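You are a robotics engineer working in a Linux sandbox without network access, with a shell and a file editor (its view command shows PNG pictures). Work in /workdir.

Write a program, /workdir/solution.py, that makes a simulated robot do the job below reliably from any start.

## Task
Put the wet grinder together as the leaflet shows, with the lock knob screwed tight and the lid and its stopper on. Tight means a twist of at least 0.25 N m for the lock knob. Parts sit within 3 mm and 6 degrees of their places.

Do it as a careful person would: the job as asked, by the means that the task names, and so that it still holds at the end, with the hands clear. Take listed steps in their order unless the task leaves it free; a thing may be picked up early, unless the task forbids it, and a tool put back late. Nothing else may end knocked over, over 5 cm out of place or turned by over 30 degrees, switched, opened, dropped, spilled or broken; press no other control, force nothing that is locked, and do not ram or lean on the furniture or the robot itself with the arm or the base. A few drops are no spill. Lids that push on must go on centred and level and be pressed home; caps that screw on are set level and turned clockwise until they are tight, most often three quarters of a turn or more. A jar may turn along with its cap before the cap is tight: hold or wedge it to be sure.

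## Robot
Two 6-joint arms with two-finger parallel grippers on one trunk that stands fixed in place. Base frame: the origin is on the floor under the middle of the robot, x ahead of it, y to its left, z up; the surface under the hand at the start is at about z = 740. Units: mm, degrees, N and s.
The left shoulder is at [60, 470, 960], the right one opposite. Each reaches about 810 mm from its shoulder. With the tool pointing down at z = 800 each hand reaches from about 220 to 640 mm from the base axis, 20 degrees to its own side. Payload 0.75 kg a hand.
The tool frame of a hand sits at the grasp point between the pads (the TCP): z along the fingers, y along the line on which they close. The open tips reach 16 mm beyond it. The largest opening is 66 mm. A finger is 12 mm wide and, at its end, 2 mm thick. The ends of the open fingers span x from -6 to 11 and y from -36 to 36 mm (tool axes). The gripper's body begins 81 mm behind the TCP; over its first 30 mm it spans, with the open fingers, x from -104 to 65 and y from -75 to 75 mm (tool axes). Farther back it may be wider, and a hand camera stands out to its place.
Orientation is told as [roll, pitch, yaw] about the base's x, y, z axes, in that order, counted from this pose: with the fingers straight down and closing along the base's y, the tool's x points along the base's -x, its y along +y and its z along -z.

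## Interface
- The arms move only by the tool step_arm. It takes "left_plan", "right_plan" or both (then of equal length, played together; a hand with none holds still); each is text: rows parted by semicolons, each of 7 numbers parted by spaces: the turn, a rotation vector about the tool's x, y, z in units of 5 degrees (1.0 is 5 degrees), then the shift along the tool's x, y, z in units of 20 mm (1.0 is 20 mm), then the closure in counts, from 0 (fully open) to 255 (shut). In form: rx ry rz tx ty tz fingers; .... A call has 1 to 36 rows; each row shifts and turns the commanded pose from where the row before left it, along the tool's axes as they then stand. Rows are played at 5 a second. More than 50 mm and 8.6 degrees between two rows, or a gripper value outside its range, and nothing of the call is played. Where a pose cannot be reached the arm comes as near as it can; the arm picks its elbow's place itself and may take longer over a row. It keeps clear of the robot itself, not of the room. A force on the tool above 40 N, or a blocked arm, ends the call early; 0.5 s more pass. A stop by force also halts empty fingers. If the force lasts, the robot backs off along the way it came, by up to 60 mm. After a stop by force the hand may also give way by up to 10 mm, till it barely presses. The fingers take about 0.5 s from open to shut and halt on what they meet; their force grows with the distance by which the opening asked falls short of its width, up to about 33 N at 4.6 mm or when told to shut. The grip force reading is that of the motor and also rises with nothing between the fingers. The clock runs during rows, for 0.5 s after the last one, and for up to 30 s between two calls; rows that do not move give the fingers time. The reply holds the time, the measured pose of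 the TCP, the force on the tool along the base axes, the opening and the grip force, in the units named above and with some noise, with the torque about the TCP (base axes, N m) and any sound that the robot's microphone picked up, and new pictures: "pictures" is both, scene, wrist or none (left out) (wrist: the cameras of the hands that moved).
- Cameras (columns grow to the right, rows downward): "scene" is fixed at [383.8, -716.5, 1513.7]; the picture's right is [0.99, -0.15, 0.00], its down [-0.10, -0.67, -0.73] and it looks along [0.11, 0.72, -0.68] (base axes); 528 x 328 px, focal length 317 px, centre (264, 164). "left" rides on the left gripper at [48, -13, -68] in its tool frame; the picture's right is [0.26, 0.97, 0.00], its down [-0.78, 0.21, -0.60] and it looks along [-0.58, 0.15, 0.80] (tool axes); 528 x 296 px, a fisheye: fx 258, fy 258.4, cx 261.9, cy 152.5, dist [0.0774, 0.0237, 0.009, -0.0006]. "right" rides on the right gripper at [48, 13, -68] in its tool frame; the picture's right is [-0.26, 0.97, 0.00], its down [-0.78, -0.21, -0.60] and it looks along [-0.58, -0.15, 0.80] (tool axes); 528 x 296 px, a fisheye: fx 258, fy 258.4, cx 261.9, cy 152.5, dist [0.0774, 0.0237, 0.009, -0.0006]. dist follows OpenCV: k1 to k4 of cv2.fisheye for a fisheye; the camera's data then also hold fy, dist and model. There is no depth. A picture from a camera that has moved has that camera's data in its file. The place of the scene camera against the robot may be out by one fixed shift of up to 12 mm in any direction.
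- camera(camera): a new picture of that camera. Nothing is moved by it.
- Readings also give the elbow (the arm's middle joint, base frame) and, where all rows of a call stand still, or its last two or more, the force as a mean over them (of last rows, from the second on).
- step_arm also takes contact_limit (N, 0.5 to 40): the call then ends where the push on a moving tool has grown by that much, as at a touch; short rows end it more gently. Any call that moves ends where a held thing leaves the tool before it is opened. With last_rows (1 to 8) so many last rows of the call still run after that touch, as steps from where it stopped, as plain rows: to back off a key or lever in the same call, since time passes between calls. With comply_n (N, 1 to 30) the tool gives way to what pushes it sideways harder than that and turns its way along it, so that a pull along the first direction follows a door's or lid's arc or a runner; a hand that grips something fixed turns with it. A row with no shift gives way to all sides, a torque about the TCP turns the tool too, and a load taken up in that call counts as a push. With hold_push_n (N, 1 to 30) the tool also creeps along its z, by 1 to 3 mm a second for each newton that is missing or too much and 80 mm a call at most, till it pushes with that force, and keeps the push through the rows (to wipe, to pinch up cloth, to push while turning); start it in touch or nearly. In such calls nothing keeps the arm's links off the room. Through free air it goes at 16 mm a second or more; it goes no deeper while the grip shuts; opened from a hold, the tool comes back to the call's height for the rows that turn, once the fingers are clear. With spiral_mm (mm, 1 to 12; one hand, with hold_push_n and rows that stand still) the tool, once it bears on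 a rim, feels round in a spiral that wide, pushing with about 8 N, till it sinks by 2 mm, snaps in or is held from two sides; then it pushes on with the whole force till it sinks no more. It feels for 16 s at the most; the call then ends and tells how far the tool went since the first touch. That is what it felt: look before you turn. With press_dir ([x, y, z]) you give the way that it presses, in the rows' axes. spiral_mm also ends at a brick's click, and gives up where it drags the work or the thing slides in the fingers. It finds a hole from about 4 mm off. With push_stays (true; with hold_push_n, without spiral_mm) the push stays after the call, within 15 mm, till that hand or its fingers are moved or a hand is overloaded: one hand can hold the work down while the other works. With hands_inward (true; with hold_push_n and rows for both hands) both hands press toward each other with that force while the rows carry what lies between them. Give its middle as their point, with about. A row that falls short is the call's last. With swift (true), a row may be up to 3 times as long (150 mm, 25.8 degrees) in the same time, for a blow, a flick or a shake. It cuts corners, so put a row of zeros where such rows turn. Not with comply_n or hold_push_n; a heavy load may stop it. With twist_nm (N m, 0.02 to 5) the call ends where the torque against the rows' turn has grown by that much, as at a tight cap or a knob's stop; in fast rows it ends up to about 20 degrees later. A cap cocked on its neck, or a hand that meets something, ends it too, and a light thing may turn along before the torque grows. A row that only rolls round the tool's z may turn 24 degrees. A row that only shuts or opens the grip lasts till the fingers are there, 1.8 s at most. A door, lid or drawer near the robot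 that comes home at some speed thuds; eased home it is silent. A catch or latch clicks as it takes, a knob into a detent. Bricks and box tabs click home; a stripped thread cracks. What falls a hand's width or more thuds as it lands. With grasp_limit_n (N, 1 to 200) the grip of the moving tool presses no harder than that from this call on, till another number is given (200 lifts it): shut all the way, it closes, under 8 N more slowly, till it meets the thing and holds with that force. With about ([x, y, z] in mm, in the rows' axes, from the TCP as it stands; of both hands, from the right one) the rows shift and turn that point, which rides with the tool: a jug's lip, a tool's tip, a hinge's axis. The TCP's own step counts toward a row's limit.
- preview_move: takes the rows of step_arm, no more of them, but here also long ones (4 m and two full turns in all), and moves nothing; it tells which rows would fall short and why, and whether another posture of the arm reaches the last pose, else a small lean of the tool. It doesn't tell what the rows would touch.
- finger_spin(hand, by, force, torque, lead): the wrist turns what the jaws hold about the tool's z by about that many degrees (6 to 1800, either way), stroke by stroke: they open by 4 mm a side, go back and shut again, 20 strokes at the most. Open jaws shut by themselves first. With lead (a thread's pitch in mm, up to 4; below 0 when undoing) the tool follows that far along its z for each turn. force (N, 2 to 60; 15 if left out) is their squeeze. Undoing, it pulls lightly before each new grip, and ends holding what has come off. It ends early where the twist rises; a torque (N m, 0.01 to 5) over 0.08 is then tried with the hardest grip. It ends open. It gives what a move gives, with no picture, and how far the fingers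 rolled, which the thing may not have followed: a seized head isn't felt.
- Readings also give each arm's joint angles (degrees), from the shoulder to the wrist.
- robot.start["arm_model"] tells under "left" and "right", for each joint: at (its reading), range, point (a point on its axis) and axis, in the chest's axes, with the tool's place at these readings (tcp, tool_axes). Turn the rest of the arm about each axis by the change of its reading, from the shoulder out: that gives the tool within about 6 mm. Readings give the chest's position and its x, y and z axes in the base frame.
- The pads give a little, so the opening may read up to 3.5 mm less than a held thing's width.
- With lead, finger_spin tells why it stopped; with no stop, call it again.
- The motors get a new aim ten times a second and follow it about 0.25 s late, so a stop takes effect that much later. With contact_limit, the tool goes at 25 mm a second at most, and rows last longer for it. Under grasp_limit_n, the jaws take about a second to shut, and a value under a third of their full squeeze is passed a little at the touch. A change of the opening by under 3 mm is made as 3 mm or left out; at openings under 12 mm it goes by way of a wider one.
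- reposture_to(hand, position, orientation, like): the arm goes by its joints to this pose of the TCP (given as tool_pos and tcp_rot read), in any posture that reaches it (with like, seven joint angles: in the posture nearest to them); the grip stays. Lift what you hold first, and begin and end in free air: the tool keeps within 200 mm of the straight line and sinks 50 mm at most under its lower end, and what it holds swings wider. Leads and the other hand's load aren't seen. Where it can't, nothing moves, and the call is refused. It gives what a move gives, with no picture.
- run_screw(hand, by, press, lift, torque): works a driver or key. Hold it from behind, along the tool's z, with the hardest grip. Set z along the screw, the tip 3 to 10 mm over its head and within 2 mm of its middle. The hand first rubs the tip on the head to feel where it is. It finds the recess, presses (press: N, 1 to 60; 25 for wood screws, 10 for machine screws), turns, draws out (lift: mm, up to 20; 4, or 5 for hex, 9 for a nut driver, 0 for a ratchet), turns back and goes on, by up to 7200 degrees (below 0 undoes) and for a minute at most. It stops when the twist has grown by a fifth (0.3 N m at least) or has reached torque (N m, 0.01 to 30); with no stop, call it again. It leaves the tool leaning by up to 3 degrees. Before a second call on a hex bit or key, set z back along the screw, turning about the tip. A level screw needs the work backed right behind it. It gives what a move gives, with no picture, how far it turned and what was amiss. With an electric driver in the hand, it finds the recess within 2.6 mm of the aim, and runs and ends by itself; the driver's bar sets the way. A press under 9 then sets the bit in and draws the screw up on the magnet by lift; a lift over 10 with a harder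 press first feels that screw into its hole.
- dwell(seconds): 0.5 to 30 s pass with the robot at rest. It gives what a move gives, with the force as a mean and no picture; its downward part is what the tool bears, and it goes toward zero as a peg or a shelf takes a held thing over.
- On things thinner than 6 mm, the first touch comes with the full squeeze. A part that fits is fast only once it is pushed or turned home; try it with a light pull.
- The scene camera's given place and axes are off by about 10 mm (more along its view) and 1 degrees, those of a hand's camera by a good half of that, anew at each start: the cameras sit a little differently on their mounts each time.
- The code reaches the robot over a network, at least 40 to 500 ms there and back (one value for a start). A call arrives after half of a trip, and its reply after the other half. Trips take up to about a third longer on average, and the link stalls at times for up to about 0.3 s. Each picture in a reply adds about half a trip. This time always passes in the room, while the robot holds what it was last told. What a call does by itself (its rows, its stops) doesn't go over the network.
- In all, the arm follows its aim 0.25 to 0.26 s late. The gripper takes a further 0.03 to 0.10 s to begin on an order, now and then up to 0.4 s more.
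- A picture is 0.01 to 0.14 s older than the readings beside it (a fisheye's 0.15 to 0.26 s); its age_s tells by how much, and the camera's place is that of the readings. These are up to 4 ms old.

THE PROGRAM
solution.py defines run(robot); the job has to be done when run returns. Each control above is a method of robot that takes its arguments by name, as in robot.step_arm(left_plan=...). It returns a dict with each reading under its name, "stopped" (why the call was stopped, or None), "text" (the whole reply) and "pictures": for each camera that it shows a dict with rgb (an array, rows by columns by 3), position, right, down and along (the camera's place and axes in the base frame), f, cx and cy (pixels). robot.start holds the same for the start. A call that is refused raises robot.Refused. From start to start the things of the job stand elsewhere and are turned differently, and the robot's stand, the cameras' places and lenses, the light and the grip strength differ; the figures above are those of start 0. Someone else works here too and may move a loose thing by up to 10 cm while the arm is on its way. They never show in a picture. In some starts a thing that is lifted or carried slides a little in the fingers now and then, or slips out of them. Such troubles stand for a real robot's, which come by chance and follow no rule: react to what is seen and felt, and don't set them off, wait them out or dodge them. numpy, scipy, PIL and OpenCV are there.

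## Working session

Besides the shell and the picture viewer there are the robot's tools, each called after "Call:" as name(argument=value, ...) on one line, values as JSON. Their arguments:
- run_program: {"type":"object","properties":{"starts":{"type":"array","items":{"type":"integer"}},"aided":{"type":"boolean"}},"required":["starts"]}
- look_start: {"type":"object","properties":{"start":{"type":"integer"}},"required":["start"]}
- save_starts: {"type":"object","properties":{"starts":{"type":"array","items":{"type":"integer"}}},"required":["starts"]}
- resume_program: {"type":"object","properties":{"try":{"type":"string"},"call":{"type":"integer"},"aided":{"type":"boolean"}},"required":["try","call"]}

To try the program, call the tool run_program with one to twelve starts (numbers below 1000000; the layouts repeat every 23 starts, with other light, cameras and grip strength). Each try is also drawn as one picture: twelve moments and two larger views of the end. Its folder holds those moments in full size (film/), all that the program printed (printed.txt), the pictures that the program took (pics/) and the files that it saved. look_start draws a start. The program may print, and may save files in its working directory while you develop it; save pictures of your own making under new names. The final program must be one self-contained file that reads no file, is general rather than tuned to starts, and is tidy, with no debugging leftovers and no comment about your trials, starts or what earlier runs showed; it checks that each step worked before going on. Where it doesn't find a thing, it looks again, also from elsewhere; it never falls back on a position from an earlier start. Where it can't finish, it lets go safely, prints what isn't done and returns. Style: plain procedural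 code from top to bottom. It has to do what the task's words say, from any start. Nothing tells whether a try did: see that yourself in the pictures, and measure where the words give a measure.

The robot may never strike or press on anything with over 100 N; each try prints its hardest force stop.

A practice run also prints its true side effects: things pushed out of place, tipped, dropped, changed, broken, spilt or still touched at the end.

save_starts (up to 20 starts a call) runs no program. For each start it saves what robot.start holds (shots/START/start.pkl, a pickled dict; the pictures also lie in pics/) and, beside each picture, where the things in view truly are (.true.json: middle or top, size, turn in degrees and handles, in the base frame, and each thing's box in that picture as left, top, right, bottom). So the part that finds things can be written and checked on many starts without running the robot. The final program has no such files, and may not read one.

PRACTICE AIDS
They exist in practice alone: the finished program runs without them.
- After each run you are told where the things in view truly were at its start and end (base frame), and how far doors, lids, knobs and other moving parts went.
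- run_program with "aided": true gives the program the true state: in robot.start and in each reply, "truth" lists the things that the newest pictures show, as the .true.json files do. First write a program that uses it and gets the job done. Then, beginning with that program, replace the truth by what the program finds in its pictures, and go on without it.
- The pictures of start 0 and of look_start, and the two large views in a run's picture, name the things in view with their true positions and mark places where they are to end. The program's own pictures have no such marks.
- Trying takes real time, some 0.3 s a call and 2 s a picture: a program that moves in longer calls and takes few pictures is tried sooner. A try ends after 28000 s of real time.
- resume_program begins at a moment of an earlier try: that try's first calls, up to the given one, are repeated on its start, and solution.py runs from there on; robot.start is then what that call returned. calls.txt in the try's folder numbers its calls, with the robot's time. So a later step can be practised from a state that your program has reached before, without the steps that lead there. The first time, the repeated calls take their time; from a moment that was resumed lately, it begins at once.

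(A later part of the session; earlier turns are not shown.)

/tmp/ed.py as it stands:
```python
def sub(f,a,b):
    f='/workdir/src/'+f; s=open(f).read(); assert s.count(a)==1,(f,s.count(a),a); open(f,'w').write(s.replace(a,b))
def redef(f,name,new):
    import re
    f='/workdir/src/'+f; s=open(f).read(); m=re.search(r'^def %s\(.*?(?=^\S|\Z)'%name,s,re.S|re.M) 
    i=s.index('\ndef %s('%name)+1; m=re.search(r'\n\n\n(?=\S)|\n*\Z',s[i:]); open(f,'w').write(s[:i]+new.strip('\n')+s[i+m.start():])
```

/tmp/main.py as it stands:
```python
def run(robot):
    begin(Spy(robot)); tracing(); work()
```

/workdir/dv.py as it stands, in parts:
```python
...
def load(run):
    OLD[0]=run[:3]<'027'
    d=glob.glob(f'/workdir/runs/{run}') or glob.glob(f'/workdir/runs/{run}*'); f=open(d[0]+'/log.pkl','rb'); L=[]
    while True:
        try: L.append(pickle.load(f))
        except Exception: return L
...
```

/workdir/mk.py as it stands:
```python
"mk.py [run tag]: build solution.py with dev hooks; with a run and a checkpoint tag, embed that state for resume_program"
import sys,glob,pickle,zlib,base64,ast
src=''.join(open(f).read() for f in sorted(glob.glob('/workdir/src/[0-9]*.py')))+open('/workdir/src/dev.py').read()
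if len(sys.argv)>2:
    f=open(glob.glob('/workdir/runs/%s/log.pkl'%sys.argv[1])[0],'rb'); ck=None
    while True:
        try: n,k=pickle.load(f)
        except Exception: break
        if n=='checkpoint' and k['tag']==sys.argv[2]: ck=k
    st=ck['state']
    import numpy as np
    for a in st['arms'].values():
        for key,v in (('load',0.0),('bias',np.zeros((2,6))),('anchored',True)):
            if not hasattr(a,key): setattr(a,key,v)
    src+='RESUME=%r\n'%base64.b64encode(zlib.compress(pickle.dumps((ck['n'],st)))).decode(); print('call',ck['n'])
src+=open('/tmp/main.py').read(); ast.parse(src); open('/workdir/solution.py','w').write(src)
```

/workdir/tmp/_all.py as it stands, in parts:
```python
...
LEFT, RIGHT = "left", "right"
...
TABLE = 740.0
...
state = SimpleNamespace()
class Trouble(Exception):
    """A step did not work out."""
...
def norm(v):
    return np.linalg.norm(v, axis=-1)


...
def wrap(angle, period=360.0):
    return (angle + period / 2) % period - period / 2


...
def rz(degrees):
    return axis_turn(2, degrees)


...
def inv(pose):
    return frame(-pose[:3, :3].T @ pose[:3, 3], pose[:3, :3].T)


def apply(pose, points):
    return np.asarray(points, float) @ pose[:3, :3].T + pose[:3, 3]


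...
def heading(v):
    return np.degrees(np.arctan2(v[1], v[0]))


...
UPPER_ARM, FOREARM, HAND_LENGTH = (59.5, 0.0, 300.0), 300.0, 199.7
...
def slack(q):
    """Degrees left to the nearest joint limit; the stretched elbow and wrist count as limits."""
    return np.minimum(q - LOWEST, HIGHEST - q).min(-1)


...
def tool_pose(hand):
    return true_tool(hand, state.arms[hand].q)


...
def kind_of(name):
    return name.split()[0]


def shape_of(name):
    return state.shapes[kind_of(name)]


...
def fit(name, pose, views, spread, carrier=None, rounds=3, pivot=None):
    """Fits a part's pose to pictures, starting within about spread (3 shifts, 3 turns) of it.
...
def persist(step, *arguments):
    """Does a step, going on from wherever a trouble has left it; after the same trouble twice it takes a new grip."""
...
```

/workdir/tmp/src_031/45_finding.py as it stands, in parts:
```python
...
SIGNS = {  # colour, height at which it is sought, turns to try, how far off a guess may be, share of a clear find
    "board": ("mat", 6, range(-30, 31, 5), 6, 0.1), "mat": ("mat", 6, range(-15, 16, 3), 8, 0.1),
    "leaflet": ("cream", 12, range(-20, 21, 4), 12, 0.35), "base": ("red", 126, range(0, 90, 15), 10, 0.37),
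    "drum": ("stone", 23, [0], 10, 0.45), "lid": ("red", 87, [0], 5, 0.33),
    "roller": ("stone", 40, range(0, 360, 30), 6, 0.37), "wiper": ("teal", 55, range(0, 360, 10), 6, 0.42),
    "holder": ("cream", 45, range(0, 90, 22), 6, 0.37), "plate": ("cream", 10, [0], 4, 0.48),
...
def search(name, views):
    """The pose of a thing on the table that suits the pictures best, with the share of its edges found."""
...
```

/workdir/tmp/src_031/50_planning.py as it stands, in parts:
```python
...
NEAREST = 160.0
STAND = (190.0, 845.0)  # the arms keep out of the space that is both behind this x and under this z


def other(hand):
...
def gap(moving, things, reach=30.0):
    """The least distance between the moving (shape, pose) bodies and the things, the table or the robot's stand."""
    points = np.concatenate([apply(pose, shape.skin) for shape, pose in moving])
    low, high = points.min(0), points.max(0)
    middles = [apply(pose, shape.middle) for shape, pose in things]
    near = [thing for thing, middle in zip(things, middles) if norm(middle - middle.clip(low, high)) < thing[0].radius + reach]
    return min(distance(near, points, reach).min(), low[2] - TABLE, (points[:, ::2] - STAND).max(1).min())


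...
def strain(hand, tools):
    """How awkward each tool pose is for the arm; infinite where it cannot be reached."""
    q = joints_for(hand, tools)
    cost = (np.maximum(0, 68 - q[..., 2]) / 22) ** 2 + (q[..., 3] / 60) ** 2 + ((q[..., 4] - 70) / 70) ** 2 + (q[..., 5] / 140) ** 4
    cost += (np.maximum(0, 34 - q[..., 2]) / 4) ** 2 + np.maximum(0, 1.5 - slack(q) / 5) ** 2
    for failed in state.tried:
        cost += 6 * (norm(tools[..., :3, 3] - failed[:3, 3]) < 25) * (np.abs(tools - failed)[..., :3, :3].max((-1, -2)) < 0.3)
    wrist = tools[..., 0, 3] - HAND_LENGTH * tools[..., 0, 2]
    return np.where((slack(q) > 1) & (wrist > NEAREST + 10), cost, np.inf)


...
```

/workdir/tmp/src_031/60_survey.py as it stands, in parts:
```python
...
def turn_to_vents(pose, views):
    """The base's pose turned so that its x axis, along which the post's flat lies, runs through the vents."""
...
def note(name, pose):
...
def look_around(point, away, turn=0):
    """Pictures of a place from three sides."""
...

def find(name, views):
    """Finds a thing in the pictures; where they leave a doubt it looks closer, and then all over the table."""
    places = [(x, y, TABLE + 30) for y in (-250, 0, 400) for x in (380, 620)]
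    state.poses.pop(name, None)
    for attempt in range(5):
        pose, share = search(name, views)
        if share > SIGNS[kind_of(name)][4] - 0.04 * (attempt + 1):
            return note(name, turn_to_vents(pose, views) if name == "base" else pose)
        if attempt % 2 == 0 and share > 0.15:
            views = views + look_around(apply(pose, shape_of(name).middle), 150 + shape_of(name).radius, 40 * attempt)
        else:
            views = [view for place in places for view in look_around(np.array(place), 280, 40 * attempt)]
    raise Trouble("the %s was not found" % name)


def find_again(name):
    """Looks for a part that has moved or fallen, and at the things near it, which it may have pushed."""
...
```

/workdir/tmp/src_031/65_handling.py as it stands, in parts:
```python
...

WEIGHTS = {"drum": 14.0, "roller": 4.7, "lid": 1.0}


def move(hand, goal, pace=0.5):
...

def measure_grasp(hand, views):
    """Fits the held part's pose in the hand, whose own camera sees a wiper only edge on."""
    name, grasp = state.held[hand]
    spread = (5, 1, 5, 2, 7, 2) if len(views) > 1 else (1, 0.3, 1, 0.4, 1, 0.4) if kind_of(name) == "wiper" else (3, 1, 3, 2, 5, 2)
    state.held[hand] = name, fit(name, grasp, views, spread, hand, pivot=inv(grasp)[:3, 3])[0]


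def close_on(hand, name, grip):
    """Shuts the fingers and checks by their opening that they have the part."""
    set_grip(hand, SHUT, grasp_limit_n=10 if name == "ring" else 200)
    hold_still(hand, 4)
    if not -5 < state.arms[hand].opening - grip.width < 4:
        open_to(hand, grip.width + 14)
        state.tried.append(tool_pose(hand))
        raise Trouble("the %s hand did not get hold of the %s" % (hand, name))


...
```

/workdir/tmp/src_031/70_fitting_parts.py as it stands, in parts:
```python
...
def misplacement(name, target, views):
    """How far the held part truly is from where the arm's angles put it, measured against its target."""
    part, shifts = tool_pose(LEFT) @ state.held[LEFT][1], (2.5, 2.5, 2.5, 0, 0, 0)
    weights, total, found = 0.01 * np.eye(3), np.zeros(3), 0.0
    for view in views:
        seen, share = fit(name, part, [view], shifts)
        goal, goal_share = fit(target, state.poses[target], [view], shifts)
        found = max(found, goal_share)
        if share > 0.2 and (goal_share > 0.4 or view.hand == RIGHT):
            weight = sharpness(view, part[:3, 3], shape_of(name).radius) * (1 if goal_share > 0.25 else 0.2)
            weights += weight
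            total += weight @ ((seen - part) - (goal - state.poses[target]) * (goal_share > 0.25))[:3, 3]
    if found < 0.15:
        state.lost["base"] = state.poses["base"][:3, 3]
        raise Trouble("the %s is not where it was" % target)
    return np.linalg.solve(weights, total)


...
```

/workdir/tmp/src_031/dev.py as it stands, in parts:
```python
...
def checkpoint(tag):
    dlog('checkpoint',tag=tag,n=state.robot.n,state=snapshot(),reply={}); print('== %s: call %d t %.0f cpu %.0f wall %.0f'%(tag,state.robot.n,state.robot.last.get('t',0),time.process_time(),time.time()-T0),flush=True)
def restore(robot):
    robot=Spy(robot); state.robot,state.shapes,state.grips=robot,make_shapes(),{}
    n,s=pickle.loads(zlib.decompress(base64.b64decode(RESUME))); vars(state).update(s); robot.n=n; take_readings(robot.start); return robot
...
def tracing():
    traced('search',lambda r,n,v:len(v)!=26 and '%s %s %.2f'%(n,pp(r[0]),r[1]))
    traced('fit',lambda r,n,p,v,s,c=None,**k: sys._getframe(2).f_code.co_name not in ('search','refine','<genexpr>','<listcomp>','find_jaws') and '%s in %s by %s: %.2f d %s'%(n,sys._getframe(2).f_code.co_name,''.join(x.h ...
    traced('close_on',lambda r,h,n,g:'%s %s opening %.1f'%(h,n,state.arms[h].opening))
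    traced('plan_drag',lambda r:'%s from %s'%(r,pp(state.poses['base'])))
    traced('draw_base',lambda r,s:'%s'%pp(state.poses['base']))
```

```bash
cd /workdir; cat /tmp/t_seat.py; cat /tmp/t_line.py; ls runs | tail -20; cat /tmp/q.py
```

```text
"check_seat pictures: tight and wide fits"
exec(open('/workdir/dv.py').read())
import re
for run in sys.argv[1:]:
    L,V=session(run,'none'); print('==',run)
    for l in open(f'runs/{run}/printed.txt'):
        m=re.match(r'\s*\[(\d+)\] fit (.*) in check_seat',l)
        if not m: continue
        n,name=int(m[1]),m[2]; v=[v for v in V if v.n==n][0]; state.poses=dict(v.poses); seat=state.poses[name]; o=''
        for sp in ((1.5,1.5,1.5,1,1,2),(3,3,6,2,2,3)):
            P,q=fit(name,seat,[v],sp); c=shape_of(name).middle; o+=' | %.2f %s'%(q,np.r_[apply(P,c)-apply(seat,c),angle(P[:3,2],UP)].round(1))
        print('%-9s'%name,o,flush=True)
"line-up pictures: compare grasp hypotheses"
exec(open('/workdir/dv.py').read())
import re
for run in sys.argv[1:]:
    L,V=session(run,'none')
    for l in open(f'runs/{run}/printed.txt'):
        m=re.match(r'\s*\[(\d+)\] fit (.*) in measure_grasp by rrl',l)
        if not m: continue
        n,name=int(m[1]),m[2]; W=[v for v in V if v.n<=n][-3:]; state.poses=dict(W[-1].poses); g=W[-1].held[LEFT][1]; T=true_tool(LEFT,W[-1].q); c=shape_of(name).middle
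        pv=inv(g)[:3,3]; F=lambda g,v,s: fit(name,g,v,s,LEFT,pivot=pv)[0]
        own=g if kind_of(name)=='wiper' else F(g,W[2:],(3,1,3,2,5,2))
        H=[F(g,W,(5,1,5,2,7,2)),F(own,W,(1,.5,1,1,1.5,1))]
        sc=[[fit(name,T@G,[v],(2.5,2.5,2.5,0,0,0))[1] for v in W] for G in H]
        d=np.r_[apply(T@H[0],c)-apply(T@H[1],c),untwist(T@H[0]@inv(T@H[1]))[3:]]
        print('%-9s'%name,run[-2:],np.round(sc[0],2),np.round(sc[1],2),'%+.2f'%(np.mean(sc[0])-np.mean(sc[1])),d.round(1),flush=True)
027_start28
027_start29
027_start30
027_start31
027_start32
027_start33
028_start32
029_start0
030_start22
030_start34
030_start36
030_start38
030_start39
030_start44
031_start35
031_start37
031_start40
031_start41
031_start42
031_start43
exec(open('/workdir/dv.py').read())
run,h,a,b=sys.argv[1],sys.argv[2],int(sys.argv[3]),int(sys.argv[4])
L=load(run); restart(L)
for n,k in L:
    if k.get('state') and k.get('n',0)<=b: vars(state).update(k['state'])
    if 'left_tool_pos' in k['reply'] and a<=k.get('n',0)<=b and n!='checkpoint' and (h+'_plan' in k['args'] or k['args'].get('hand')==h):
        take_readings(k['reply']); A=state.arms[h]
        print(k['n'],n[:4],len(k['args'].get(h+'_plan','').split(';')),tool_pose(h)[:3,3].round(1),A.q.round(0),'lag',(k['aims'][h]-A.q).round(1),A.force.round(0),A.opening,(k['reply']['stopped'] or '')[:60])
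```

```bash
cd /workdir; ls runs/031_start35; tail -30 runs/031_start35/printed.txt | cut -c1-260; grep -n "roller\|holder\|wiper" runs/031_start35/printed.txt | cut -c1-200 | head -70; cat dv.py
```

```text
calls.txt
film
film.png
log.pkl
pics
printed.txt
solution.py
   error [-0.11 -0.98  0.55] views 65 apart
== lid lined up: call 995 t 1453 cpu 136 wall 2995
   [1015] at 8 aside [0. 0.] miss [ 0.2 -0.  -0.7 -1.6 -0.3  0.3] short 0.0 push 6.0
   [1019] on: height 0.7 push 5.1 [-0.56  0.42 -0.74 -1.15  0.55  0.04]
   [1030] fit lid in check_seat by l: 0.81 d [-0.5  0.2  0.6 -0.1 -0.6  0.1]
== lid on: call 1030 t 1486 cpu 136 wall 3115
   [1036] fit stopper in confirm by r: 0.61 d [-0.3 -0.2 -0.2  0.   0.1 -0. ]
   [1038] fit stopper in confirm by r: 0.59 d [ 0.3  0.2 -0.2  0.   0.  -0. ]
   [1043] close_on right stopper opening 16.3
   [1045] fit stopper in measure_grasp by r: 0.56 d [ 0.5 -0.1 -0.1  0.2  0.5  0. ]
   [1048] fit stopper in measure_grasp by r: 0.49 d [ 0.  -0.   0.1  0.1 -0.4 -0. ]
   [1064] fit stopper in confirm by l: 0.42 d [-1.5  0.  -0.2  0.   0.   0. ]
   [1066] fit stopper in confirm by l: 0.37 d [ 0.6 -0.7 -0.6  0.1  0.1  0. ]
   [1074] close_on left stopper opening 16.3
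   [1076] fit stopper in measure_grasp by l: 0.28 d [-1.   0.1  0.9 -0.1  0.4  0.1]
== stopper held: call 1076 t 1551 cpu 141 wall 3204
   [1091] fit stopper in measure_grasp by rrl: 0.34 d [ 1.1  0.  -1.1  0.  -0.3  0. ]
   [1091] fit stopper in misplacement by r: 0.19 d [ 0.4  0.1 -0.5  0.  -0.  -0. ]
   [1091] fit lid in misplacement by r: 0.37 d [-0.6 -1.7  1.5 -0.   0.  -0. ]
   [1091] fit stopper in misplacement by r: 0.35 d [ 0.8 -0.5  0.   0.  -0.   0. ]
   [1091] fit lid in misplacement by r: 0.26 d [-0.6  0.6  0.7 -0.   0.   0. ]
   [1091] fit stopper in misplacement by l: 0.43 d [ 0. -0. -0. -0.  0.  0.]
   [1091] fit lid in misplacement by l: 0.63 d [-0.8  0.5  0.3  0.  -0.   0. ]
   error [ 1.34 -0.93 -0.82] views 60 apart
== stopper lined up: call 1091 t 1576 cpu 144 wall 3252
   [1096] at 11 aside [0. 0.] miss [-0.4 -0.1 -0.6 -0.5 -0.3 -0. ] short 0.0 push 0.0
   [1102] on: height 0.2 push 5.2 [-0.85  0.32 -0.22  0.2   0.38  0.01]
   [1113] fit stopper in check_seat by l: 0.62 d [-0.7  0.7 -0.3 -0.   0.6  0. ]
== stopper on: call 1113 t 1599 cpu 145 wall 3333
DONE
33:   [176] fit holder in confirm by r: 0.53 d [ 1.   1.1  0.1 -0.3  0.6  0.1]
34:   [178] fit holder in confirm by r: 0.53 d [ 0.6  0.  -0.2 -0.2 -0.2 -0. ]
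35:   [184] close_on right holder opening 27.2
36:   [186] fit holder in measure_grasp by r: 0.50 d [ 0.5  0.2  0.5 -0.4  0.3  0.6]
37:   [189] fit holder in measure_grasp by r: 0.50 d [ 0.1  0.  -0.1  0.   0.1 -0. ]
38:   [193] fit holder in hand_over by l: 0.46 d [-2.6  0.7  0.3  0.  -0.1  0. ]
39:   [195] fit holder in hand_over by l: 0.41 d [-0.1 -0.3 -0.1 -0.1  0.1 -0.1]
40:   [200] close_on left holder opening 27.2
41:   [206] fit holder in measure_grasp by l: 0.37 d [-0.3  0.4 -0.7 -0.3 -0.5  0. ]
42:== holder held: call 208 t 323 cpu 61 wall 635
43:   [220] fit holder in measure_grasp by rrl: 0.35 d [-0.5  0.2  0.3 -0.1  0.1 -0.3]
44:   [220] fit holder in misplacement by r: 0.35 d [-0.  -0.2  1.8 -0.   0.   0. ]
46:   [220] fit holder in misplacement by r: 0.42 d [ 0.6 -0.1  0.7  0.  -0.  -0. ]
48:   [220] fit holder in misplacement by l: 0.38 d [-0.2  0.8  0.   0.  -0.  -0. ]
51:== holder lined up: call 220 t 346 cpu 65 wall 675
56:   [278] fit holder in check_seat by l: 0.46 d [ 0.   0.5  1.2  0.1  0.1 -0.1]
57:== holder on: call 278 t 397 cpu 66 wall 780
58:   [284] fit roller 1 in confirm by r: 0.60 d [ 0.1  0.2 -0.  -0.   0.  -0. ]
59:   [286] fit roller 1 in confirm by r: 0.60 d [ 0.   0.4 -0.  -0.   0.  -0.2]
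60:   [292] close_on right roller 1 opening 49.6
61:   [294] fit roller 1 in measure_grasp by r: 0.56 d [-0.3 -0.2  0.2  0.2 -0.3 -0.1]
62:   [297] fit roller 1 in measure_grasp by r: 0.36 d [ 0.1 -0.  -0.2  0.4  0.3 -0.3]
63:   [301] fit roller 1 in hand_over by l: 0.42 d [-0.5  1.7  2.   0.1  0.3  0.2]
64:   [303] fit roller 1 in hand_over by l: 0.47 d [-0.1  0.4  1.  -0.1 -0.1 -0. ]
65:   [308] close_on left roller 1 opening 49.6
66:   [314] fit roller 1 in measure_grasp by l: 0.34 d [ 1.  -0.1 -1.2  0.5  1.1  0.4]
67:== roller 1 held: call 316 t 453 cpu 69 wall 884
68:   [328] fit roller 1 in measure_grasp by rrl: 0.18 d [-0.2  0.3  0.2 -0.7 -0.1 -0.9]
69:   [328] fit roller 1 in misplacement by r: 0.20 d [-0.1  0.2  0.9 -0.  -0.  -0. ]
70:   [328] fit holder in misplacement by r: 0.03 d [ 0.2  0.  -0.   0.  -0.   0. ]
71:   [328] fit roller 1 in misplacement by r: 0.19 d [ 0.5 -0.8 -0.   0.   0.   0. ]
72:   [328] fit holder in misplacement by r: 0.26 d [ 1.  -0.4  0.7  0.   0.  -0. ]
73:   [328] fit roller 1 in misplacement by l: 0.17 d [ 1.9  1.8 -1.5 -0.  -0.  -0. ]
74:   [328] fit holder in misplacement by l: 0.47 d [ 0.1 -0.1  0.7  0.   0.   0. ]
76:== roller 1 lined up: call 328 t 477 cpu 73 wall 931
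79:   [347] fit roller 1 in check_seat by l: 0.09 d [0.5 0.2 2.1 0.1 0.  0.1]
80:== roller 1 on: call 347 t 496 cpu 74 wall 964
81:   [353] fit roller 2 in confirm by r: 0.57 d [ 0.1  0.7  0.1 -0.  -0.  -0. ]
82:   [355] fit roller 2 in confirm by r: 0.55 d [ 0.   0.1  0.1 -0.1  0.   0. ]
83:   [361] close_on right roller 2 opening 49.6
84:   [363] fit roller 2 in measure_grasp by r: 0.51 d [-0.1 -0.  -0.  -0.  -1.1  0. ]
85:   [366] fit roller 2 in measure_grasp by r: 0.48 d [ 0.1 -0.  -0.1  0.  -0.3 -0.1]
86:   [370] fit roller 2 in hand_over by l: 0.34 d [-2.   0.8  1.5 -0.1  0.3 -0.5]
87:   [372] fit roller 2 in hand_over by l: 0.36 d [-1.5  1.3  0.3  0.1 -0.4 -0.2]
88:   [382] close_on left roller 2 opening 49.6
89:   [388] fit roller 2 in measure_grasp by l: 0.31 d [-3.5  0.3  0.3 -0.5 -3.5  0.2]
90:== roller 2 held: call 390 t 558 cpu 76 wall 1054
91:   [405] fit roller 2 in measure_grasp by rrl: 0.19 d [-0.   0.3  0.3 -0.4 -0.1 -0.4]
92:   [405] fit roller 2 in misplacement by r: 0.28 d [ 0.2 -0.7  1.2 -0.  -0.   0. ]
93:   [405] fit holder in misplacement by r: 0.23 d [-0.2 -0.2  1.1 -0.  -0.   0. ]
94:   [405] fit roller 2 in misplacement by r: 0.30 d [ 0.8 -0.5  0.7  0.   0.  -0. ]
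95:   [405] fit holder in misplacement by r: 0.26 d [ 0.5 -0.4  1.2 -0.  -0.   0. ]
96:   [405] fit roller 2 in misplacement by l: 0.14 d [ 0.1  0.5 -2.  -0.  -0.  -0. ]
97:   [405] fit holder in misplacement by l: 0.30 d [-0.5  2.4  1.4 -0.  -0.   0. ]
99:== roller 2 lined up: call 405 t 588 cpu 81 wall 1109
102:   [425] fit roller 2 in check_seat by l: 0.12 d [1.5 1.  1.2 0.1 0.  0. ]
103:== roller 2 on: call 425 t 608 cpu 81 wall 1160
104:   [431] fit wiper 1 in confirm by r: 0.39 d [-0.1 -0.4  0.1 -0.  -0.  -0. ]
105:   [433] fit wiper 1 in confirm by r: 0.39 d [ 0.  -0.9 -0.1 -0.  -0.  -0.1]
106:   [440] close_on right wiper 1 opening 3.8
107:   [442] fit wiper 1 in measure_grasp by r: 0.34 d [-1.   0.1  0.1 -0.1 -0.3  0.1]
108:   [445] fit wiper 1 in measure_grasp by r: 0.14 d [-0.2  0.   0.  -0.  -0.1  0. ]
109:   [449] fit wiper 1 in hand_over by l: 0.49 d [ 0.   1.6  0.6  0.3 -0.2 -0.4]
110:   [451] fit wiper 1 in hand_over by l: 0.42 d [-0.   0.5  1.3  0.4 -0.2  0. ]
111:   [454] close_on left wiper 1 opening 3.8
112:   [460] fit wiper 1 in measure_grasp by l: 0.29 d [ 0.3  0.2 -0.6  0.   0.2  0.2]
113:== wiper 1 held: call 462 t 669 cpu 84 wall 1258
114:   [473] fit wiper 1 in measure_grasp by rrl: 0.43 d [ 0.4 -0.3 -1.4  0.3  0.4 -0. ]
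115:   [473] fit wiper 1 in misplacement by r: 0.26 d [-3.7 -0.7  1.1  0.  -0.   0. ]
116:   [473] fit holder in misplacement by r: 0.33 d [-1.   0.3  0.9 -0.   0.  -0. ]
"offline helpers: replay logs with the source modules"
import glob, pickle, sys, time, os
_src=''.join(open(f).read() for f in sorted(glob.glob('/workdir/src/[0-9]*.py')))
open('/workdir/tmp/_all.py','w').write(_src)
exec(compile(_src,'/workdir/tmp/_all.py','exec'))
from tools import grid
np.set_printoptions(precision=2, suppress=True, linewidth=200)
OLD=[False]
def load(run):
    OLD[0]=run[:3]<'027'
    d=glob.glob(f'/workdir/runs/{run}') or glob.glob(f'/workdir/runs/{run}*'); f=open(d[0]+'/log.pkl','rb'); L=[]
    while True:
        try: L.append(pickle.load(f))
        except Exception: return L
def restart(L):
    r=L[0][1]['reply']
    if len(r.get('pictures') or {})<3: o=OLD[0]; r=load('013_start0')[0][1]['reply']; OLD[0]=o
    begin(SimpleNamespace(start=r,reposture_to=lambda **k:r,Refused=KeyError))
    if OLD[0]:
        for h in HANDS: state.arms[h].mount=inv(read_pose(r,h))@picture_pose(r['pictures'][h])
_mv=make_view
def make_view(h,p):
    A=state.arms[h]; q=A.q
    if OLD[0]: A.q=inverse(h,picture_pose(p)@inv(A.mount),q[4]<0)
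    v=_mv(h,p); A.q=q; return v
def bgr(rgb): return np.ascontiguousarray(rgb[:,:,::-1])
def survey_views(L):
    restart(L); V=[]
    for n,k in L[1:]:
        r=k['reply']
        if 'left_tool_pos' in r: take_readings(r)
        for h,p in (r.get('pictures') or {}).items():
            if h!='scene': V.append(make_view(h,p))
    return V
def sviews(s):
    V=survey_views(load('010_start%d'%s)); E=pickle.load(open(f'/workdir/tmp/cal_{s}.pkl','rb'))
    for h in HANDS: state.arms[h].errors=E[h]; state.arms[h].stand=mounting(h,E[h])
    balance_colours(V)
    for v in V: v.pose=true_camera(v.hand,v.q)
    return V
def oldviews(run='006'):
    from tools import log
    sviews(0); V=[]
    for n,r in log(run):
        take_readings(r)
        for h,p in r['pictures'].items(): V.append(make_view(h,p))
    return V
def rect(v,o,u,w,hw,hh,k=2,gridmm=20,gamma=1):
    a,b=np.meshgrid(np.arange(-hw*k,hw*k+1)/k,-np.arange(-hh*k,hh*k+1)/k)
    X=np.array(o)+a[...,None]*np.array(u)+b[...,None]*np.array(w); uv=project(v,X).astype(np.float32)
    im=cv2.remap(bgr(v.rgb),uv,None,cv2.INTER_CUBIC)
    if gamma!=1: im=(255*(im/255.)**gamma).astype(np.uint8)
    ov=im.copy()
    for x in range(-(hw//gridmm)*gridmm,hw+1,gridmm):
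        cv2.line(ov,((x+hw)*k,0),((x+hw)*k,2*hh*k),(255,255,0),1); cv2.putText(im,str(x),((x+hw)*k+2,2*hh*k-3),0,.35,(0,255,255),1)
    for y in range(-(hh//gridmm)*gridmm,hh+1,gridmm):
        cv2.line(ov,(0,(hh-y)*k),(2*hw*k,(hh-y)*k),(255,255,0),1); cv2.putText(im,str(y),(2,(hh-y)*k-2),0,.35,(0,255,255),1)
    return cv2.addWeighted(im,.7,ov,.3,0)
import json
def truth(s):
    T={}
    for c in('scene','left','right'):
        for t in json.load(open(f'/workdir/shots/{s}/pics/000_{c}.true.json'))['things']: T.setdefault(t['name'],{})[tuple(t['centre'])]=t
    return {k:list(v.values()) for k,v in T.items()}
def draw(v,items,k=2,crop=None,hide=True,mode='dots'):
    "items: list of (name,pose)"
    im=cv2.resize(bgr(v.rgb),None,fx=k,fy=k,interpolation=cv2.INTER_CUBIC); P=[]
    for name,pose in items:
        e=visible_edges(shape_of(name),pose,v,surroundings(v,[name]) if hide else [])
        for p,o in zip(e.pixels,e.outline):
            c=((p+.5)*k-.5); cv2.circle(im,tuple((c*16).round().astype(int)),14,(255,0,255) if o else (0,255,0),-1,cv2.LINE_AA,4)
        P.append(e.pixels)
    if crop:
        P=np.concatenate(P); c=(P.min(0)+P.max(0))/2 if len(P) else project(v,items[0][1][:3,3])
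        w,h=(crop,crop) if np.isscalar(crop) else crop
        M=np.float32([[1,0,-(c[0]*k-w/2)//1],[0,1,-(c[1]*k-h/2)//1]]); im=cv2.warpAffine(im,M,(w,h))
    return im
def near_views(V,p,n=6,border=20):
    c=[(norm(v.pose[:3,3]-p),i) for i,v in enumerate(V) if in_picture(v,project(v,p),border) and not finger_mask(v,3)[tuple(project(v,p)[::-1].astype(int))]]
    return [V[i] for _,i in sorted(c)[:n]]
def pp(T): return np.r_[T[:3,3],heading(T[:2,0]),angle(T[:3,2],UP)]
STARTS=(0,1,2,3,4,5,6,8,14,15,21,23)
def climb(f,x,steps,iters=3):
    x=np.array(x,float); steps=np.array(steps,float)*np.ones(len(x)); best=f(x); print('start',best)
    for it in range(iters):
        for i in range(len(x)):
            for sg in (1,-1):
                ok=False
                while True:
                    y=x.copy(); y[i]+=sg*steps[i]; v=f(y)
                    if v>best+1e-4: best,x,ok=v,y,True
                    else: break
                if ok: break
        steps*=.5; print(it,round(best,4),x,flush=True)
    return x
def session(run,upto=None):
    "views of a run with the state at its first checkpoint (or last picture)"
    L=load(run); restart(L); V=[]; last=None
    for n,k in L[1:]:
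        if k.get('state'): last=k['state']
        if n=='checkpoint' and (upto is None or k['tag']==upto): break
    if last:
        import copy
        for h in HANDS:
            for f in('errors','stand','jaws','tint','mount'): setattr(state.arms[h],f,getattr(last['arms'][h],f))
    for n,k in L[1:]:
        r=k['reply']
        if 'left_tool_pos' in r: take_readings(r)
        for h,p in (r.get('pictures') or {}).items():
            if h!='scene':
                state.held=k['state']['held']; v=make_view(h,p); v.n=k['n']; v.poses=k['state']['poses']; V.append(v)
    state.held={}; state.poses=dict(last['poses']); state.table_edge=last.get('table_edge')
    return L,V
def sheet(ims,cols,name='tmp/a.png',scale=1):
    h=max(i.shape[0] for i in ims); w=max(i.shape[1] for i in ims)
    ims=[np.pad(i,((0,h-i.shape[0]),(0,w-i.shape[1]),(0,0))) for i in ims]; ims+=[np.zeros_like(ims[0])]*(-len(ims)%cols)
    cv2.imwrite(name,cv2.resize(np.vstack([np.hstack(ims[i:i+cols]) for i in range(0,len(ims),cols)]),None,fx=scale,fy=scale,interpolation=cv2.INTER_AREA))
def label(im,t): cv2.putText(im,str(t),(4,16),0,.5,(0,0,0),3); cv2.putText(im,str(t),(4,16),0,.5,(255,255,255),1); return im
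def at(run,tag):
    "restore the state of a checkpoint offline"
    L=load(run); restart(L)
    for n,k in L:
        if n=='checkpoint' and k['tag']==tag: vars(state).update(k['state'])
    return L
```

```bash
cd /workdir; python3 - <<'E'
import json
for t in json.load(open('shots/0/pics/000_scene.true.json'))['things']:
    if any(k in t['name'] for k in('roller','wiper','holder','base','lid')): print(t)
E
cat > /tmp/e1.py <<'E'
exec(open('/tmp/ed.py').read())
sub('50_planning.py','STAND = (190.0, 845.0)  # the arms keep out of the space that is both behind this x and under this z\n','STAND = (190.0, 845.0)  # the arms keep out of the space that is both behind this x and under this z\nWALL = 660.0  # and on this side of this y\n')
sub('50_planning.py','''the table or the robot's stand."""''','''the table, the wall or the robot's stand."""''')
sub('50_planning.py','low[2] - TABLE, (points','low[2] - TABLE, WALL - high[1], (points')
sub('50_planning.py','''    wrist = tools[..., 0, 3] - HAND_LENGTH * tools[..., 0, 2]
    return np.where((slack(q) > 1) & (wrist > NEAREST + 10), cost, np.inf)''','''    wrist = tools[..., :3, 3] - HAND_LENGTH * tools[..., :3, 2]
    return np.where((slack(q) > 1) & (wrist[..., 0] > NEAREST + 10) & (wrist[..., 1] < WALL - 65), cost, np.inf)''')
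redef('60_survey.py','find','''
def find(name, views):
    """Finds a thing in the pictures; where they leave a doubt it looks closer, and then all over the table."""
    places, examined = [(x, y, TABLE + 30) for y in (-250, 0, 400) for x in (380, 620)], []
    state.poses.pop(name, None)
    for attempt in range(6):
        pose, share = search(name, views)
        if share > SIGNS[kind_of(name)][4] - 0.04 * min(attempt + 1, 5):
            return note(name, turn_to_vents(pose, views) if name == "base" else pose)
        spot = apply(pose, shape_of(name).middle) if share > 0.15 else None
        if spot is not None and all(norm(spot - earlier) > 30 for earlier in examined):
            views, examined = views + look_around(spot, 150 + shape_of(name).radius, 40 * attempt), examined + [spot]
        else:
            views, examined = [view for place in places for view in look_around(np.array(place), 280, 40 * attempt)], []
    raise Trouble("the %s was not found" % name)
''')
redef('65_handling.py','measure_grasp','''
def measure_grasp(hand, views):
    """Fits the held part's pose in the hand. The hand's own picture comes last; it shows a wiper only edge on."""
    name, grasp = state.held[hand]

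    def fitted(start, seen, spread):
        return fit(name, start, seen, spread, hand, pivot=inv(grasp)[:3, 3])[0]

    def agreement(choice):
        return sum(fit(name, tool_pose(hand) @ choice, [view], SHIFTS)[1] for view in views)

    best = fitted(grasp, views[-1:], (1, 0.3, 1, 0.4, 1, 0.4) if kind_of(name) == "wiper" else (3, 1, 3, 2, 5, 2))
    if len(views) > 1:
        best = max(fitted(best, views, (1, 0.5, 1, 1, 1.5, 1)), fitted(grasp, views, (5, 1, 5, 2, 7, 2)), key=agreement)
    state.held[hand] = name, best
''')
sub('65_handling.py','WEIGHTS = {"drum": 14.0, "roller": 4.7, "lid": 1.0}\n','WEIGHTS = {"drum": 14.0, "roller": 4.7, "lid": 1.0}\nSHIFTS = (2.5, 2.5, 2.5, 0, 0, 0)\n')
sub('70_fitting_parts.py','part, shifts = tool_pose(LEFT) @ state.held[LEFT][1], (2.5, 2.5, 2.5, 0, 0, 0)','part = tool_pose(LEFT) @ state.held[LEFT][1]')
sub('70_fitting_parts.py','fit(name, part, [view], shifts)','fit(name, part, [view], SHIFTS)')
sub('70_fitting_parts.py','[view], shifts)','[view], SHIFTS)')
E
python3 /tmp/e1.py; grep -n "def search" -A45 src/45_finding.py; cat /tmp/t_plan.py
```

```text
{'name': 'grinder base', 'centre': [500.0, 86.0, 875.0], 'size': [248.0, 252.0, 270.0], 'yaw': -76.0, 'tilt': 0, 'foot_top_z': [740.0, 1009.0], 'box': [219, 106, 304, 199]}
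{'name': 'roller holder', 'centre': [680.0, -166.0, 771.0], 'size': [63.0, 63.0, 62.0], 'yaw': 92.0, 'tilt': 0, 'foot_top_z': [740.0, 802.0], 'box': [320, 201, 347, 232]}
{'name': 'stone roller', 'centre': [419.0, -137.0, 782.0], 'size': [67.0, 68.0, 68.0], 'yaw': -90.0, 'tilt': 6, 'foot_top_z': [744.0, 819.0], 'box': [232, 205, 257, 233]}
{'name': 'batter wiper', 'centre': [390.0, -368.0, 785.0], 'size': [78.0, 18.0, 74.0], 'yaw': -90.0, 'tilt': 0, 'foot_top_z': [748.0, 822.0], 'box': [237, 271, 246, 317]}
{'name': 'stone roller', 'centre': [419.0, -242.0, 782.0], 'size': [67.0, 68.0, 68.0], 'yaw': -90.0, 'tilt': 6, 'foot_top_z': [744.0, 819.0], 'box': [235, 236, 263, 265]}
{'name': 'batter wiper', 'centre': [450.0, -368.0, 785.0], 'size': [78.0, 18.0, 74.0], 'yaw': -90.0, 'tilt': 0, 'foot_top_z': [748.0, 822.0], 'box': [262, 268, 272, 313]}
{'name': 'grinder lid', 'centre': [645.0, 496.0, 792.0], 'size': [216.0, 216.0, 88.0], 'yaw': 73.0, 'tilt': 0, 'foot_top_z': [748.0, 836.0], 'box': [254, 85, 303, 117]}
{'name': 'lid stopper', 'centre': [508.0, -305.0, 763.0], 'size': [48.0, 48.0, 30.0], 'yaw': 90.0, 'tilt': 0, 'foot_top_z': [748.0, 778.0], 'box': [276, 260, 295, 278]}
131:def search(name, views):
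132-    """The pose of a thing on the table that suits the pictures best, with the share of its edges found."""
133-    reach, clear = SIGNS[kind_of(name)][3:]
134-    best = (np.eye(4), 0.0)
135-    for widening, lying in product((1, 2), [np.eye(4)] + LYING.get(kind_of(name), [])):
136-        for place in guesses(name, views, lying, 2 if toppled(lying) else 3) if best[1] < clear else []:
137-            if best[1] < clear:
138-                near = best_views(name, place[0], views, 5)
139-                results = [fit(name, pose, near, looseness(name, pose, widening * reach), rounds=2)
140-                           for guess in place for pose in restings(name, guess)]
141-                pose, share = max(results, key=lambda result: result[1])
142-                if share > 0.6 * best[1]:
143-                    best = max(best, refine(name, pose, best_views(name, pose, views, 9), reach / 2), key=lambda result: result[1])
144-    return best
145-
146-
147-def refine(name, pose, views, reach):
148-    """Fits a resting part again, also turned in the ways that look nearly the same."""
149-    pose, share = fit(name, pose, views, looseness(name, pose, reach))
150-    if name == "holder" and share < SIGNS[name][4]:
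151-        pose = max((fit(name, pose @ rz(turn), views[:5], looseness(name, pose, 5)) for turn in (0, 22, 45, 68)), key=lambda result: result[1])[0]
152-    if kind_of(name) not in LOOK_ALIKE:
153-        return pose, share
154-    twins = [pose] + [pose @ turn for turn in LOOK_ALIKE[kind_of(name)] if toppled(pose) or not toppled(turn)]
155-    return max((fit(name, twin, views, looseness(name, pose, 1.5), rounds=2) for twin in twins), key=lambda result: result[1])
156-
157-
158-def table_edge(views):
159-    """How far ahead the table begins: where the wood's share rises most."""
160-    wood = np.mean(votes("wood", 0, views)[:50] > 0.2, 1)
161-    return GRID[np.argmax(wood[4:] - wood[:-4]) + 2, 0, 0]
162-
163-
exec(open('/workdir/dv.py').read())
def desc(h,T): return 'lean %.0f q %s'%(angle(T[:3,2],-UP),joints_for(h,T).round().astype(int))
names=sys.argv[1].split(',')
for s in map(int,sys.argv[2:]):
    if glob.glob('runs/012_start%d'%s): session('012_start%d'%s)
    else: sviews(s)
    state.poses,state.table_edge=pickle.load(open(f'tmp/poses_{s}.pkl','rb')); P=state.poses; note('board',P['board'])
    st=plan_drag(); B=P['base']; d0=norm((B[:3,3]-SHOULDER[LEFT])[:2]); note('base',frame(st)@B); B=P['base']
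    print('S',s,'d %.0f->%.0f'%(d0,norm((B[:3,3]-SHOULDER[LEFT])[:2])),end=' ')
    t0=time.time()
    for n in ('drum','holder','roller 1','roller 2','wiper 1','wiper 2','plate','ring','knob','lid','stopper'):
        clear,low=STAGES[kind_of(n)].clear,STAGES[kind_of(n)].low; low=max(low,0); goals,rise=raised(np.array(twins_of(n,B@SEATS[n])),low),clear+APPROACH-low
        if kind_of(n) in names or names==['all']:
            if n in('drum','lid'): p=plan_carry(LEFT,n,P[n],goals,rise); t=p and '%.0f'%p.cost
            elif kind_of(n) in('roller','wiper'):
                p=plan_handover(n,goals,rise); t=p and '%.0f'%p.total
                if 0: t+='\n      at %s give %s %s take %s %s seat %s\n'%(pp(p.place).round(),p.give.grip.tool[:3,3].round(),desc(RIGHT,p.place@p.give.grip.tool),p.take.grip.tool[:3,3].round(),desc(LEFT,p.place@p.twin@p.take.grip.tool),desc(LEFT,p.take.goal@p.take.grip.tool))
            else:
                p=plan_carry(LEFT,n,P[n],goals,rise); t=p and 'L%.0f'%p.cost
                if not p or p.cost>8: q=plan_transfer(n,goals,rise); t=(t or '')+(q and '/%s%.0f%s'%('h' if q.take else '',q.total,'' if q.take else '@%d,%d'%tuple(q.give.goal[:2,3])) or '/NONE')
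            print(' ',n[:3],t or 'NONE',end='')
        P[n]=B@SEATS[n]
    print(' %.0fs'%(time.time()-t0))
```

```bash
cd /workdir; export OMP_NUM_THREADS=1; timeout 500 python3 /tmp/t_seat.py 031_start35 031_start37 031_start40 031_start41 031_start42 031_start43 | grep -v "^roller" | tr -s ' '
```

```text
== 031_start35
drum | 0.54 [ 0.4 -0.6 0.3 0.2] | 0.54 [ 0.4 -0.6 0.3 0.2]
holder | 0.46 [0.1 0.4 1.1 0.3] | 0.47 [0. 0.6 1.2 0.3]
wiper 1 | 0.40 [ 0.2 0.6 -0.1 0.2] | 0.63 [-0. 2.9 -0.4 3.4]
wiper 2 | 0.48 [ 1.8 -1.4 -0.3 0.5] | 0.58 [ 2.2 -4.1 -0.3 4.1]
plate | 0.53 [-1.3 1.1 0.8 0.2] | 0.54 [-1.5 1.2 1.3 0.4]
ring | 0.66 [-0.3 1.1 -0.3 0.1] | 0.68 [-0.2 1. -0.6 0.4]
lid | 0.80 [-0.6 0.2 0.6 0.2] | 0.81 [-0.7 0.3 0.7 0.3]
stopper | 0.61 [-0.7 0.6 -0.4 0.5] | 0.63 [-0.8 0.7 -0.2 0.8]
== 031_start37
drum | 0.56 [1.2 0. 0.1 0.2] | 0.57 [1.3 0. 0.1 0.2]
holder | 0.42 [ 0.1 -0.9 0.5 0.2] | 0.43 [ 0.1 -1. 0.6 0.3]
wiper 1 | 0.41 [-0.9 -0.7 -0.3 0.4] | 0.59 [ 1.9 -1.2 -0.8 4.1]
wiper 2 | 0.42 [-1.1 -0.5 -0.3 0.3] | 0.53 [-3. 3.3 6.4 4.3]
wiper 2 | 0.44 [ 0.2 -0.1 -0.6 0.7] | 0.57 [-2. 0.2 -0.8 4.2]
plate | 0.46 [-0.4 -0.3 0.9 0.1] | 0.46 [-0.4 -0.2 1.1 0.1]
ring | 0.26 [ 0.1 0.1 -0.4 0.2] | 0.28 [ 0.4 -0.2 -1.5 0.2]
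lid | 0.78 [ 0.2 -0.7 0.3 0.2] | 0.78 [ 0.3 -0.9 0.2 0.2]
stopper | 0.55 [ 0.8 -1.7 0.4 0.6] | 0.56 [ 1. -1.9 0.1 0.8]
== 031_start40
drum | 0.53 [0.7 1.2 0.8 0.2] | 0.53 [0.7 1.2 0.8 0.2]
holder | 0.43 [0.6 1. 1.4 0.1] | 0.43 [0.7 1.2 1.7 0.1]
wiper 1 | 0.48 [-0.8 -0.6 -0.2 0.2] | 0.60 [-0.4 1.8 0.1 3.9]
wiper 2 | 0.59 [ 1.4 -1.2 -0.2 0.5] | 0.59 [ 1.6 -1.2 -0.1 0.5]
plate | 0.50 [-0.1 1. 1.2 0.4] | 0.51 [-0.2 1.1 1.5 0.7]
ring | 0.63 [ 1.2 -0.6 -0.2 0.1] | 0.68 [ 1.6 -0.8 -1.1 0.4]
lid | 0.78 [0.5 1.9 0.8 0.6] | 0.78 [0.4 2.1 1. 0.4]
stopper | 0.50 [-0. 2.4 -0.2 0.4] | 0.51 [-0.2 2.5 0.2 0.8]
== 031_start41
drum | 0.63 [ 0.6 -0.5 0.7 0.2] | 0.63 [ 0.6 -0.5 0.7 0.2]
holder | 0.42 [ 0.1 -0.2 0.7 0.1] | 0.42 [ 0. -0.2 0.9 0.2]
wiper 1 | 0.48 [-0.9 -0.6 -0.6 0.2] | 0.63 [-0.6 2.9 -0.8 5.6]
wiper 2 | 0.41 [ 0.7 -0.2 -0.4 0.2] | 0.54 [ 0.3 -3.9 -0.4 5.6]
plate | 0.50 [-1. 0.2 0.7 0.1] | 0.51 [-1.1 0.3 1.1 0.1]
ring | 0.33 [0. 0.6 0. 0.1] | 0.33 [-0. 0.7 0.2 0.2]
lid | 0.80 [1.5 0.7 0.9 0.3] | 0.81 [1.7 0.6 0.8 0.3]
stopper | 0.60 [1.8 0.8 0.7 0.6] | 0.61 [1.9 0.7 0.7 1.1]
== 031_start42
drum | 0.59 [ 1.1 -0.4 1.2 0.2] | 0.59 [ 0.7 -0.3 1.2 0.1]
holder | 0.48 [ 0.8 -0.2 1.4 0.3] | 0.49 [ 0.8 -0.1 1.5 0.4]
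wiper 1 | 0.48 [0. 1.1 0.2 0.2] | 0.49 [-0.1 1.1 0.5 0.3]
wiper 2 | 0.47 [ 1.9 -1.4 -0.5 0.5] | 0.48 [ 1.8 -1.6 -1.3 0.3]
plate | 0.56 [ 0.9 -0.1 1.2 0.1] | 0.56 [ 0.9 -0.1 1.4 0.2]
ring | 0.71 [ 0.9 -0.1 0.5 0.1] | 0.72 [ 0.8 -0.1 0.8 0.2]
lid | 0.66 [ 0.6 -3.7 5.1 0.2] | 0.77 [ 0.2 -4.5 5.6 1.3]
stopper | 0.39 [ 1. -2.7 2.5 0.4] | 0.54 [-0.4 -1.8 5.1 1.9]
== 031_start43
drum | 0.53 [ 0.5 -0.2 0.1 0.2] | 0.50 [ 1.3 -1.1 0.2 0.2]
holder | 0.45 [-0.1 -0.4 0.9 0.2] | 0.45 [-0. -0.3 1. 0.3]
wiper 1 | 0.57 [-0.7 -1.7 -0.6 0.2] | 0.58 [-0.6 -1.7 -0.9 0.2]
wiper 2 | 0.63 [ 1.5 -2.1 -0.3 0.5] | 0.66 [ 1.7 -2.1 -0.1 0.4]
plate | 0.60 [-0.4 0.5 0.5 0.3] | 0.60 [-0.4 0.6 0.6 0.3]
ring | 0.72 [ 1.2 -0. -0.1 0.1] | 0.73 [ 1.4 -0.2 -0.6 0.2]
lid | 0.79 [ 1.4 -0.1 0.5 0.4] | 0.79 [ 1.7 -0.2 0.5 0.2]
stopper | 0.51 [ 0.7 -0.6 0.2 0.6] | 0.52 [ 0.8 -0.7 0.2 1. ]
```

```bash
cd /workdir; cat > /tmp/peek.py <<'E'
def peek(tag):
    r=state.robot.camera(camera='left'); T=r.get('truth') or []
    if isinstance(T,dict): T=T.get('left') or T.get('things')
    B=state.poses['base']; by=heading(B[:2,0]); out=''; ax=B[:3,3]
    for t in T:
        if t['name']=='grinder base': by=by+wrap(t['yaw']-by,90)
        if t['name']=='roller holder': ax=np.array(t['centre'])
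    for t in T:
        k={'roller holder':'H','stone roller':'R','batter wiper':'W'}.get(t['name'])
        if k and norm((t['centre']-ax)[:2])<100:
            d=rz(-by)[:3,:3]@(t['centre']-ax); q=int(round(heading(d)/90))%4; d=rz(-90*q)[:3,:3]@d
            out+=' %s%s y%+.0f t%d z%.0f'%(k,'' if k=='H' else '%d r%.1f s%+.1f'%(q,d[0],d[1]),wrap(t['yaw']-by,90),t['tilt'],t['centre'][2])+' |'
    print('   PEEK [%d] %-9s (base %+.1f)%s'%(state.robot.n,tag,by-heading(B[:2,0]),out),flush=True)
def spied(name,before=None,after=None,only=None):
    f=globals()[name]
    def g(*a,**k):
        on=(only is None or sys._getframe(1).f_code.co_name in only) and PEEK[0]
        if on and before: peek(before)
        r=f(*a,**k)
        if on and after: peek(after)
        return r
    globals()[name]=g
PEEK=[False]
def peeking():
    spied('descend',None,'down',('lower_into_place',)); spied('line_up',None,'lined'); spied('let_go',None,'raised',('put_on',)); spied('relax',None,'relaxed',('open_to',)); spied('anchor','opened',None,('open_to',))
    f=globals()['put_on']
    def put(name):
        PEEK[0]=kind_of(name) in('holder','roller','wiper')
        try: f(name)
        finally: PEEK[0]=False
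    globals()['put_on']=put
E
cat /tmp/peek.py > /tmp/main.py; cat >> /tmp/main.py <<'E'
def run(robot):
    restore(robot); tracing(); peeking()
    for n in ('roller 1','roller 2','wiper 1','wiper 2'): persist(mount,n); checkpoint(n+' on')
E
python3 mk.py 031_start35 'roller 1 held'; cat /tmp/t_find.py | head -30; (export OMP_NUM_THREADS=1; nohup python3 /tmp/t_plan.py all 0 1 2 3 4 5 6 7 8 9 10 11 12 13 14 15 16 17 18 19 20 21 22 > tmp/plan_out.txt 2>&1 &)
```

```text
call 316
exec(open('/workdir/dv.py').read())
TN={'base':'grinder base','drum':'grinder drum','holder':'roller holder','roller':'stone roller','wiper':'batter wiper','plate':'pressure plate','ring':'buffer ring','lid':'grinder lid','stopper':'lid stopper','knob':'lock knob'}
for s in map(int,sys.argv[1:]):
    if glob.glob('runs/012_start%d'%s): V=session('012_start%d'%s)[1][:26]; balance_colours(V); state.poses={}
    else: V=sviews(s)
    T=truth(s); t0=time.time(); o=[]; state.table_edge=table_edge(V)
    for n in THINGS:
        P,q=search(n,V); note(n,turn_to_vents(P,V) if n=='base' else P)
        c=apply(P,shape_of(n).middle); e=''
        tt=T.get(TN.get(kind_of(n)))
        if tt:
            t=min(tt,key=lambda t:norm(np.array(t['centre'])[:2]-c[:2])); d=norm((c-t['centre'])[:2])
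            dy=wrap(heading(P[:2,0])-t['yaw']+(180 if kind_of(n)=='roller' else 0),{'base':90,'holder':180,'roller':360,'wiper':360,'knob':60,'board':90}.get(kind_of(n),1))
            dt=angle(P[:3,2],UP)-t['tilt']*(kind_of(n)!='roller')
            e='%.0f/%.0f/%.0f!'%(d,dy,dt) if d>14 or abs(dy)>3 or abs(dt)>3 else ''
        if e or q<SIGNS[kind_of(n)][4] or n=='base': o.append('%s %.2f %s'%(n[:3],q,e))
    print(s,'%.0fs'%(time.time()-t0),state.table_edge,'|'.join(o),flush=True)
    pickle.dump((state.poses,state.table_edge),open(f'tmp/poses_{s}.pkl','wb'))
```

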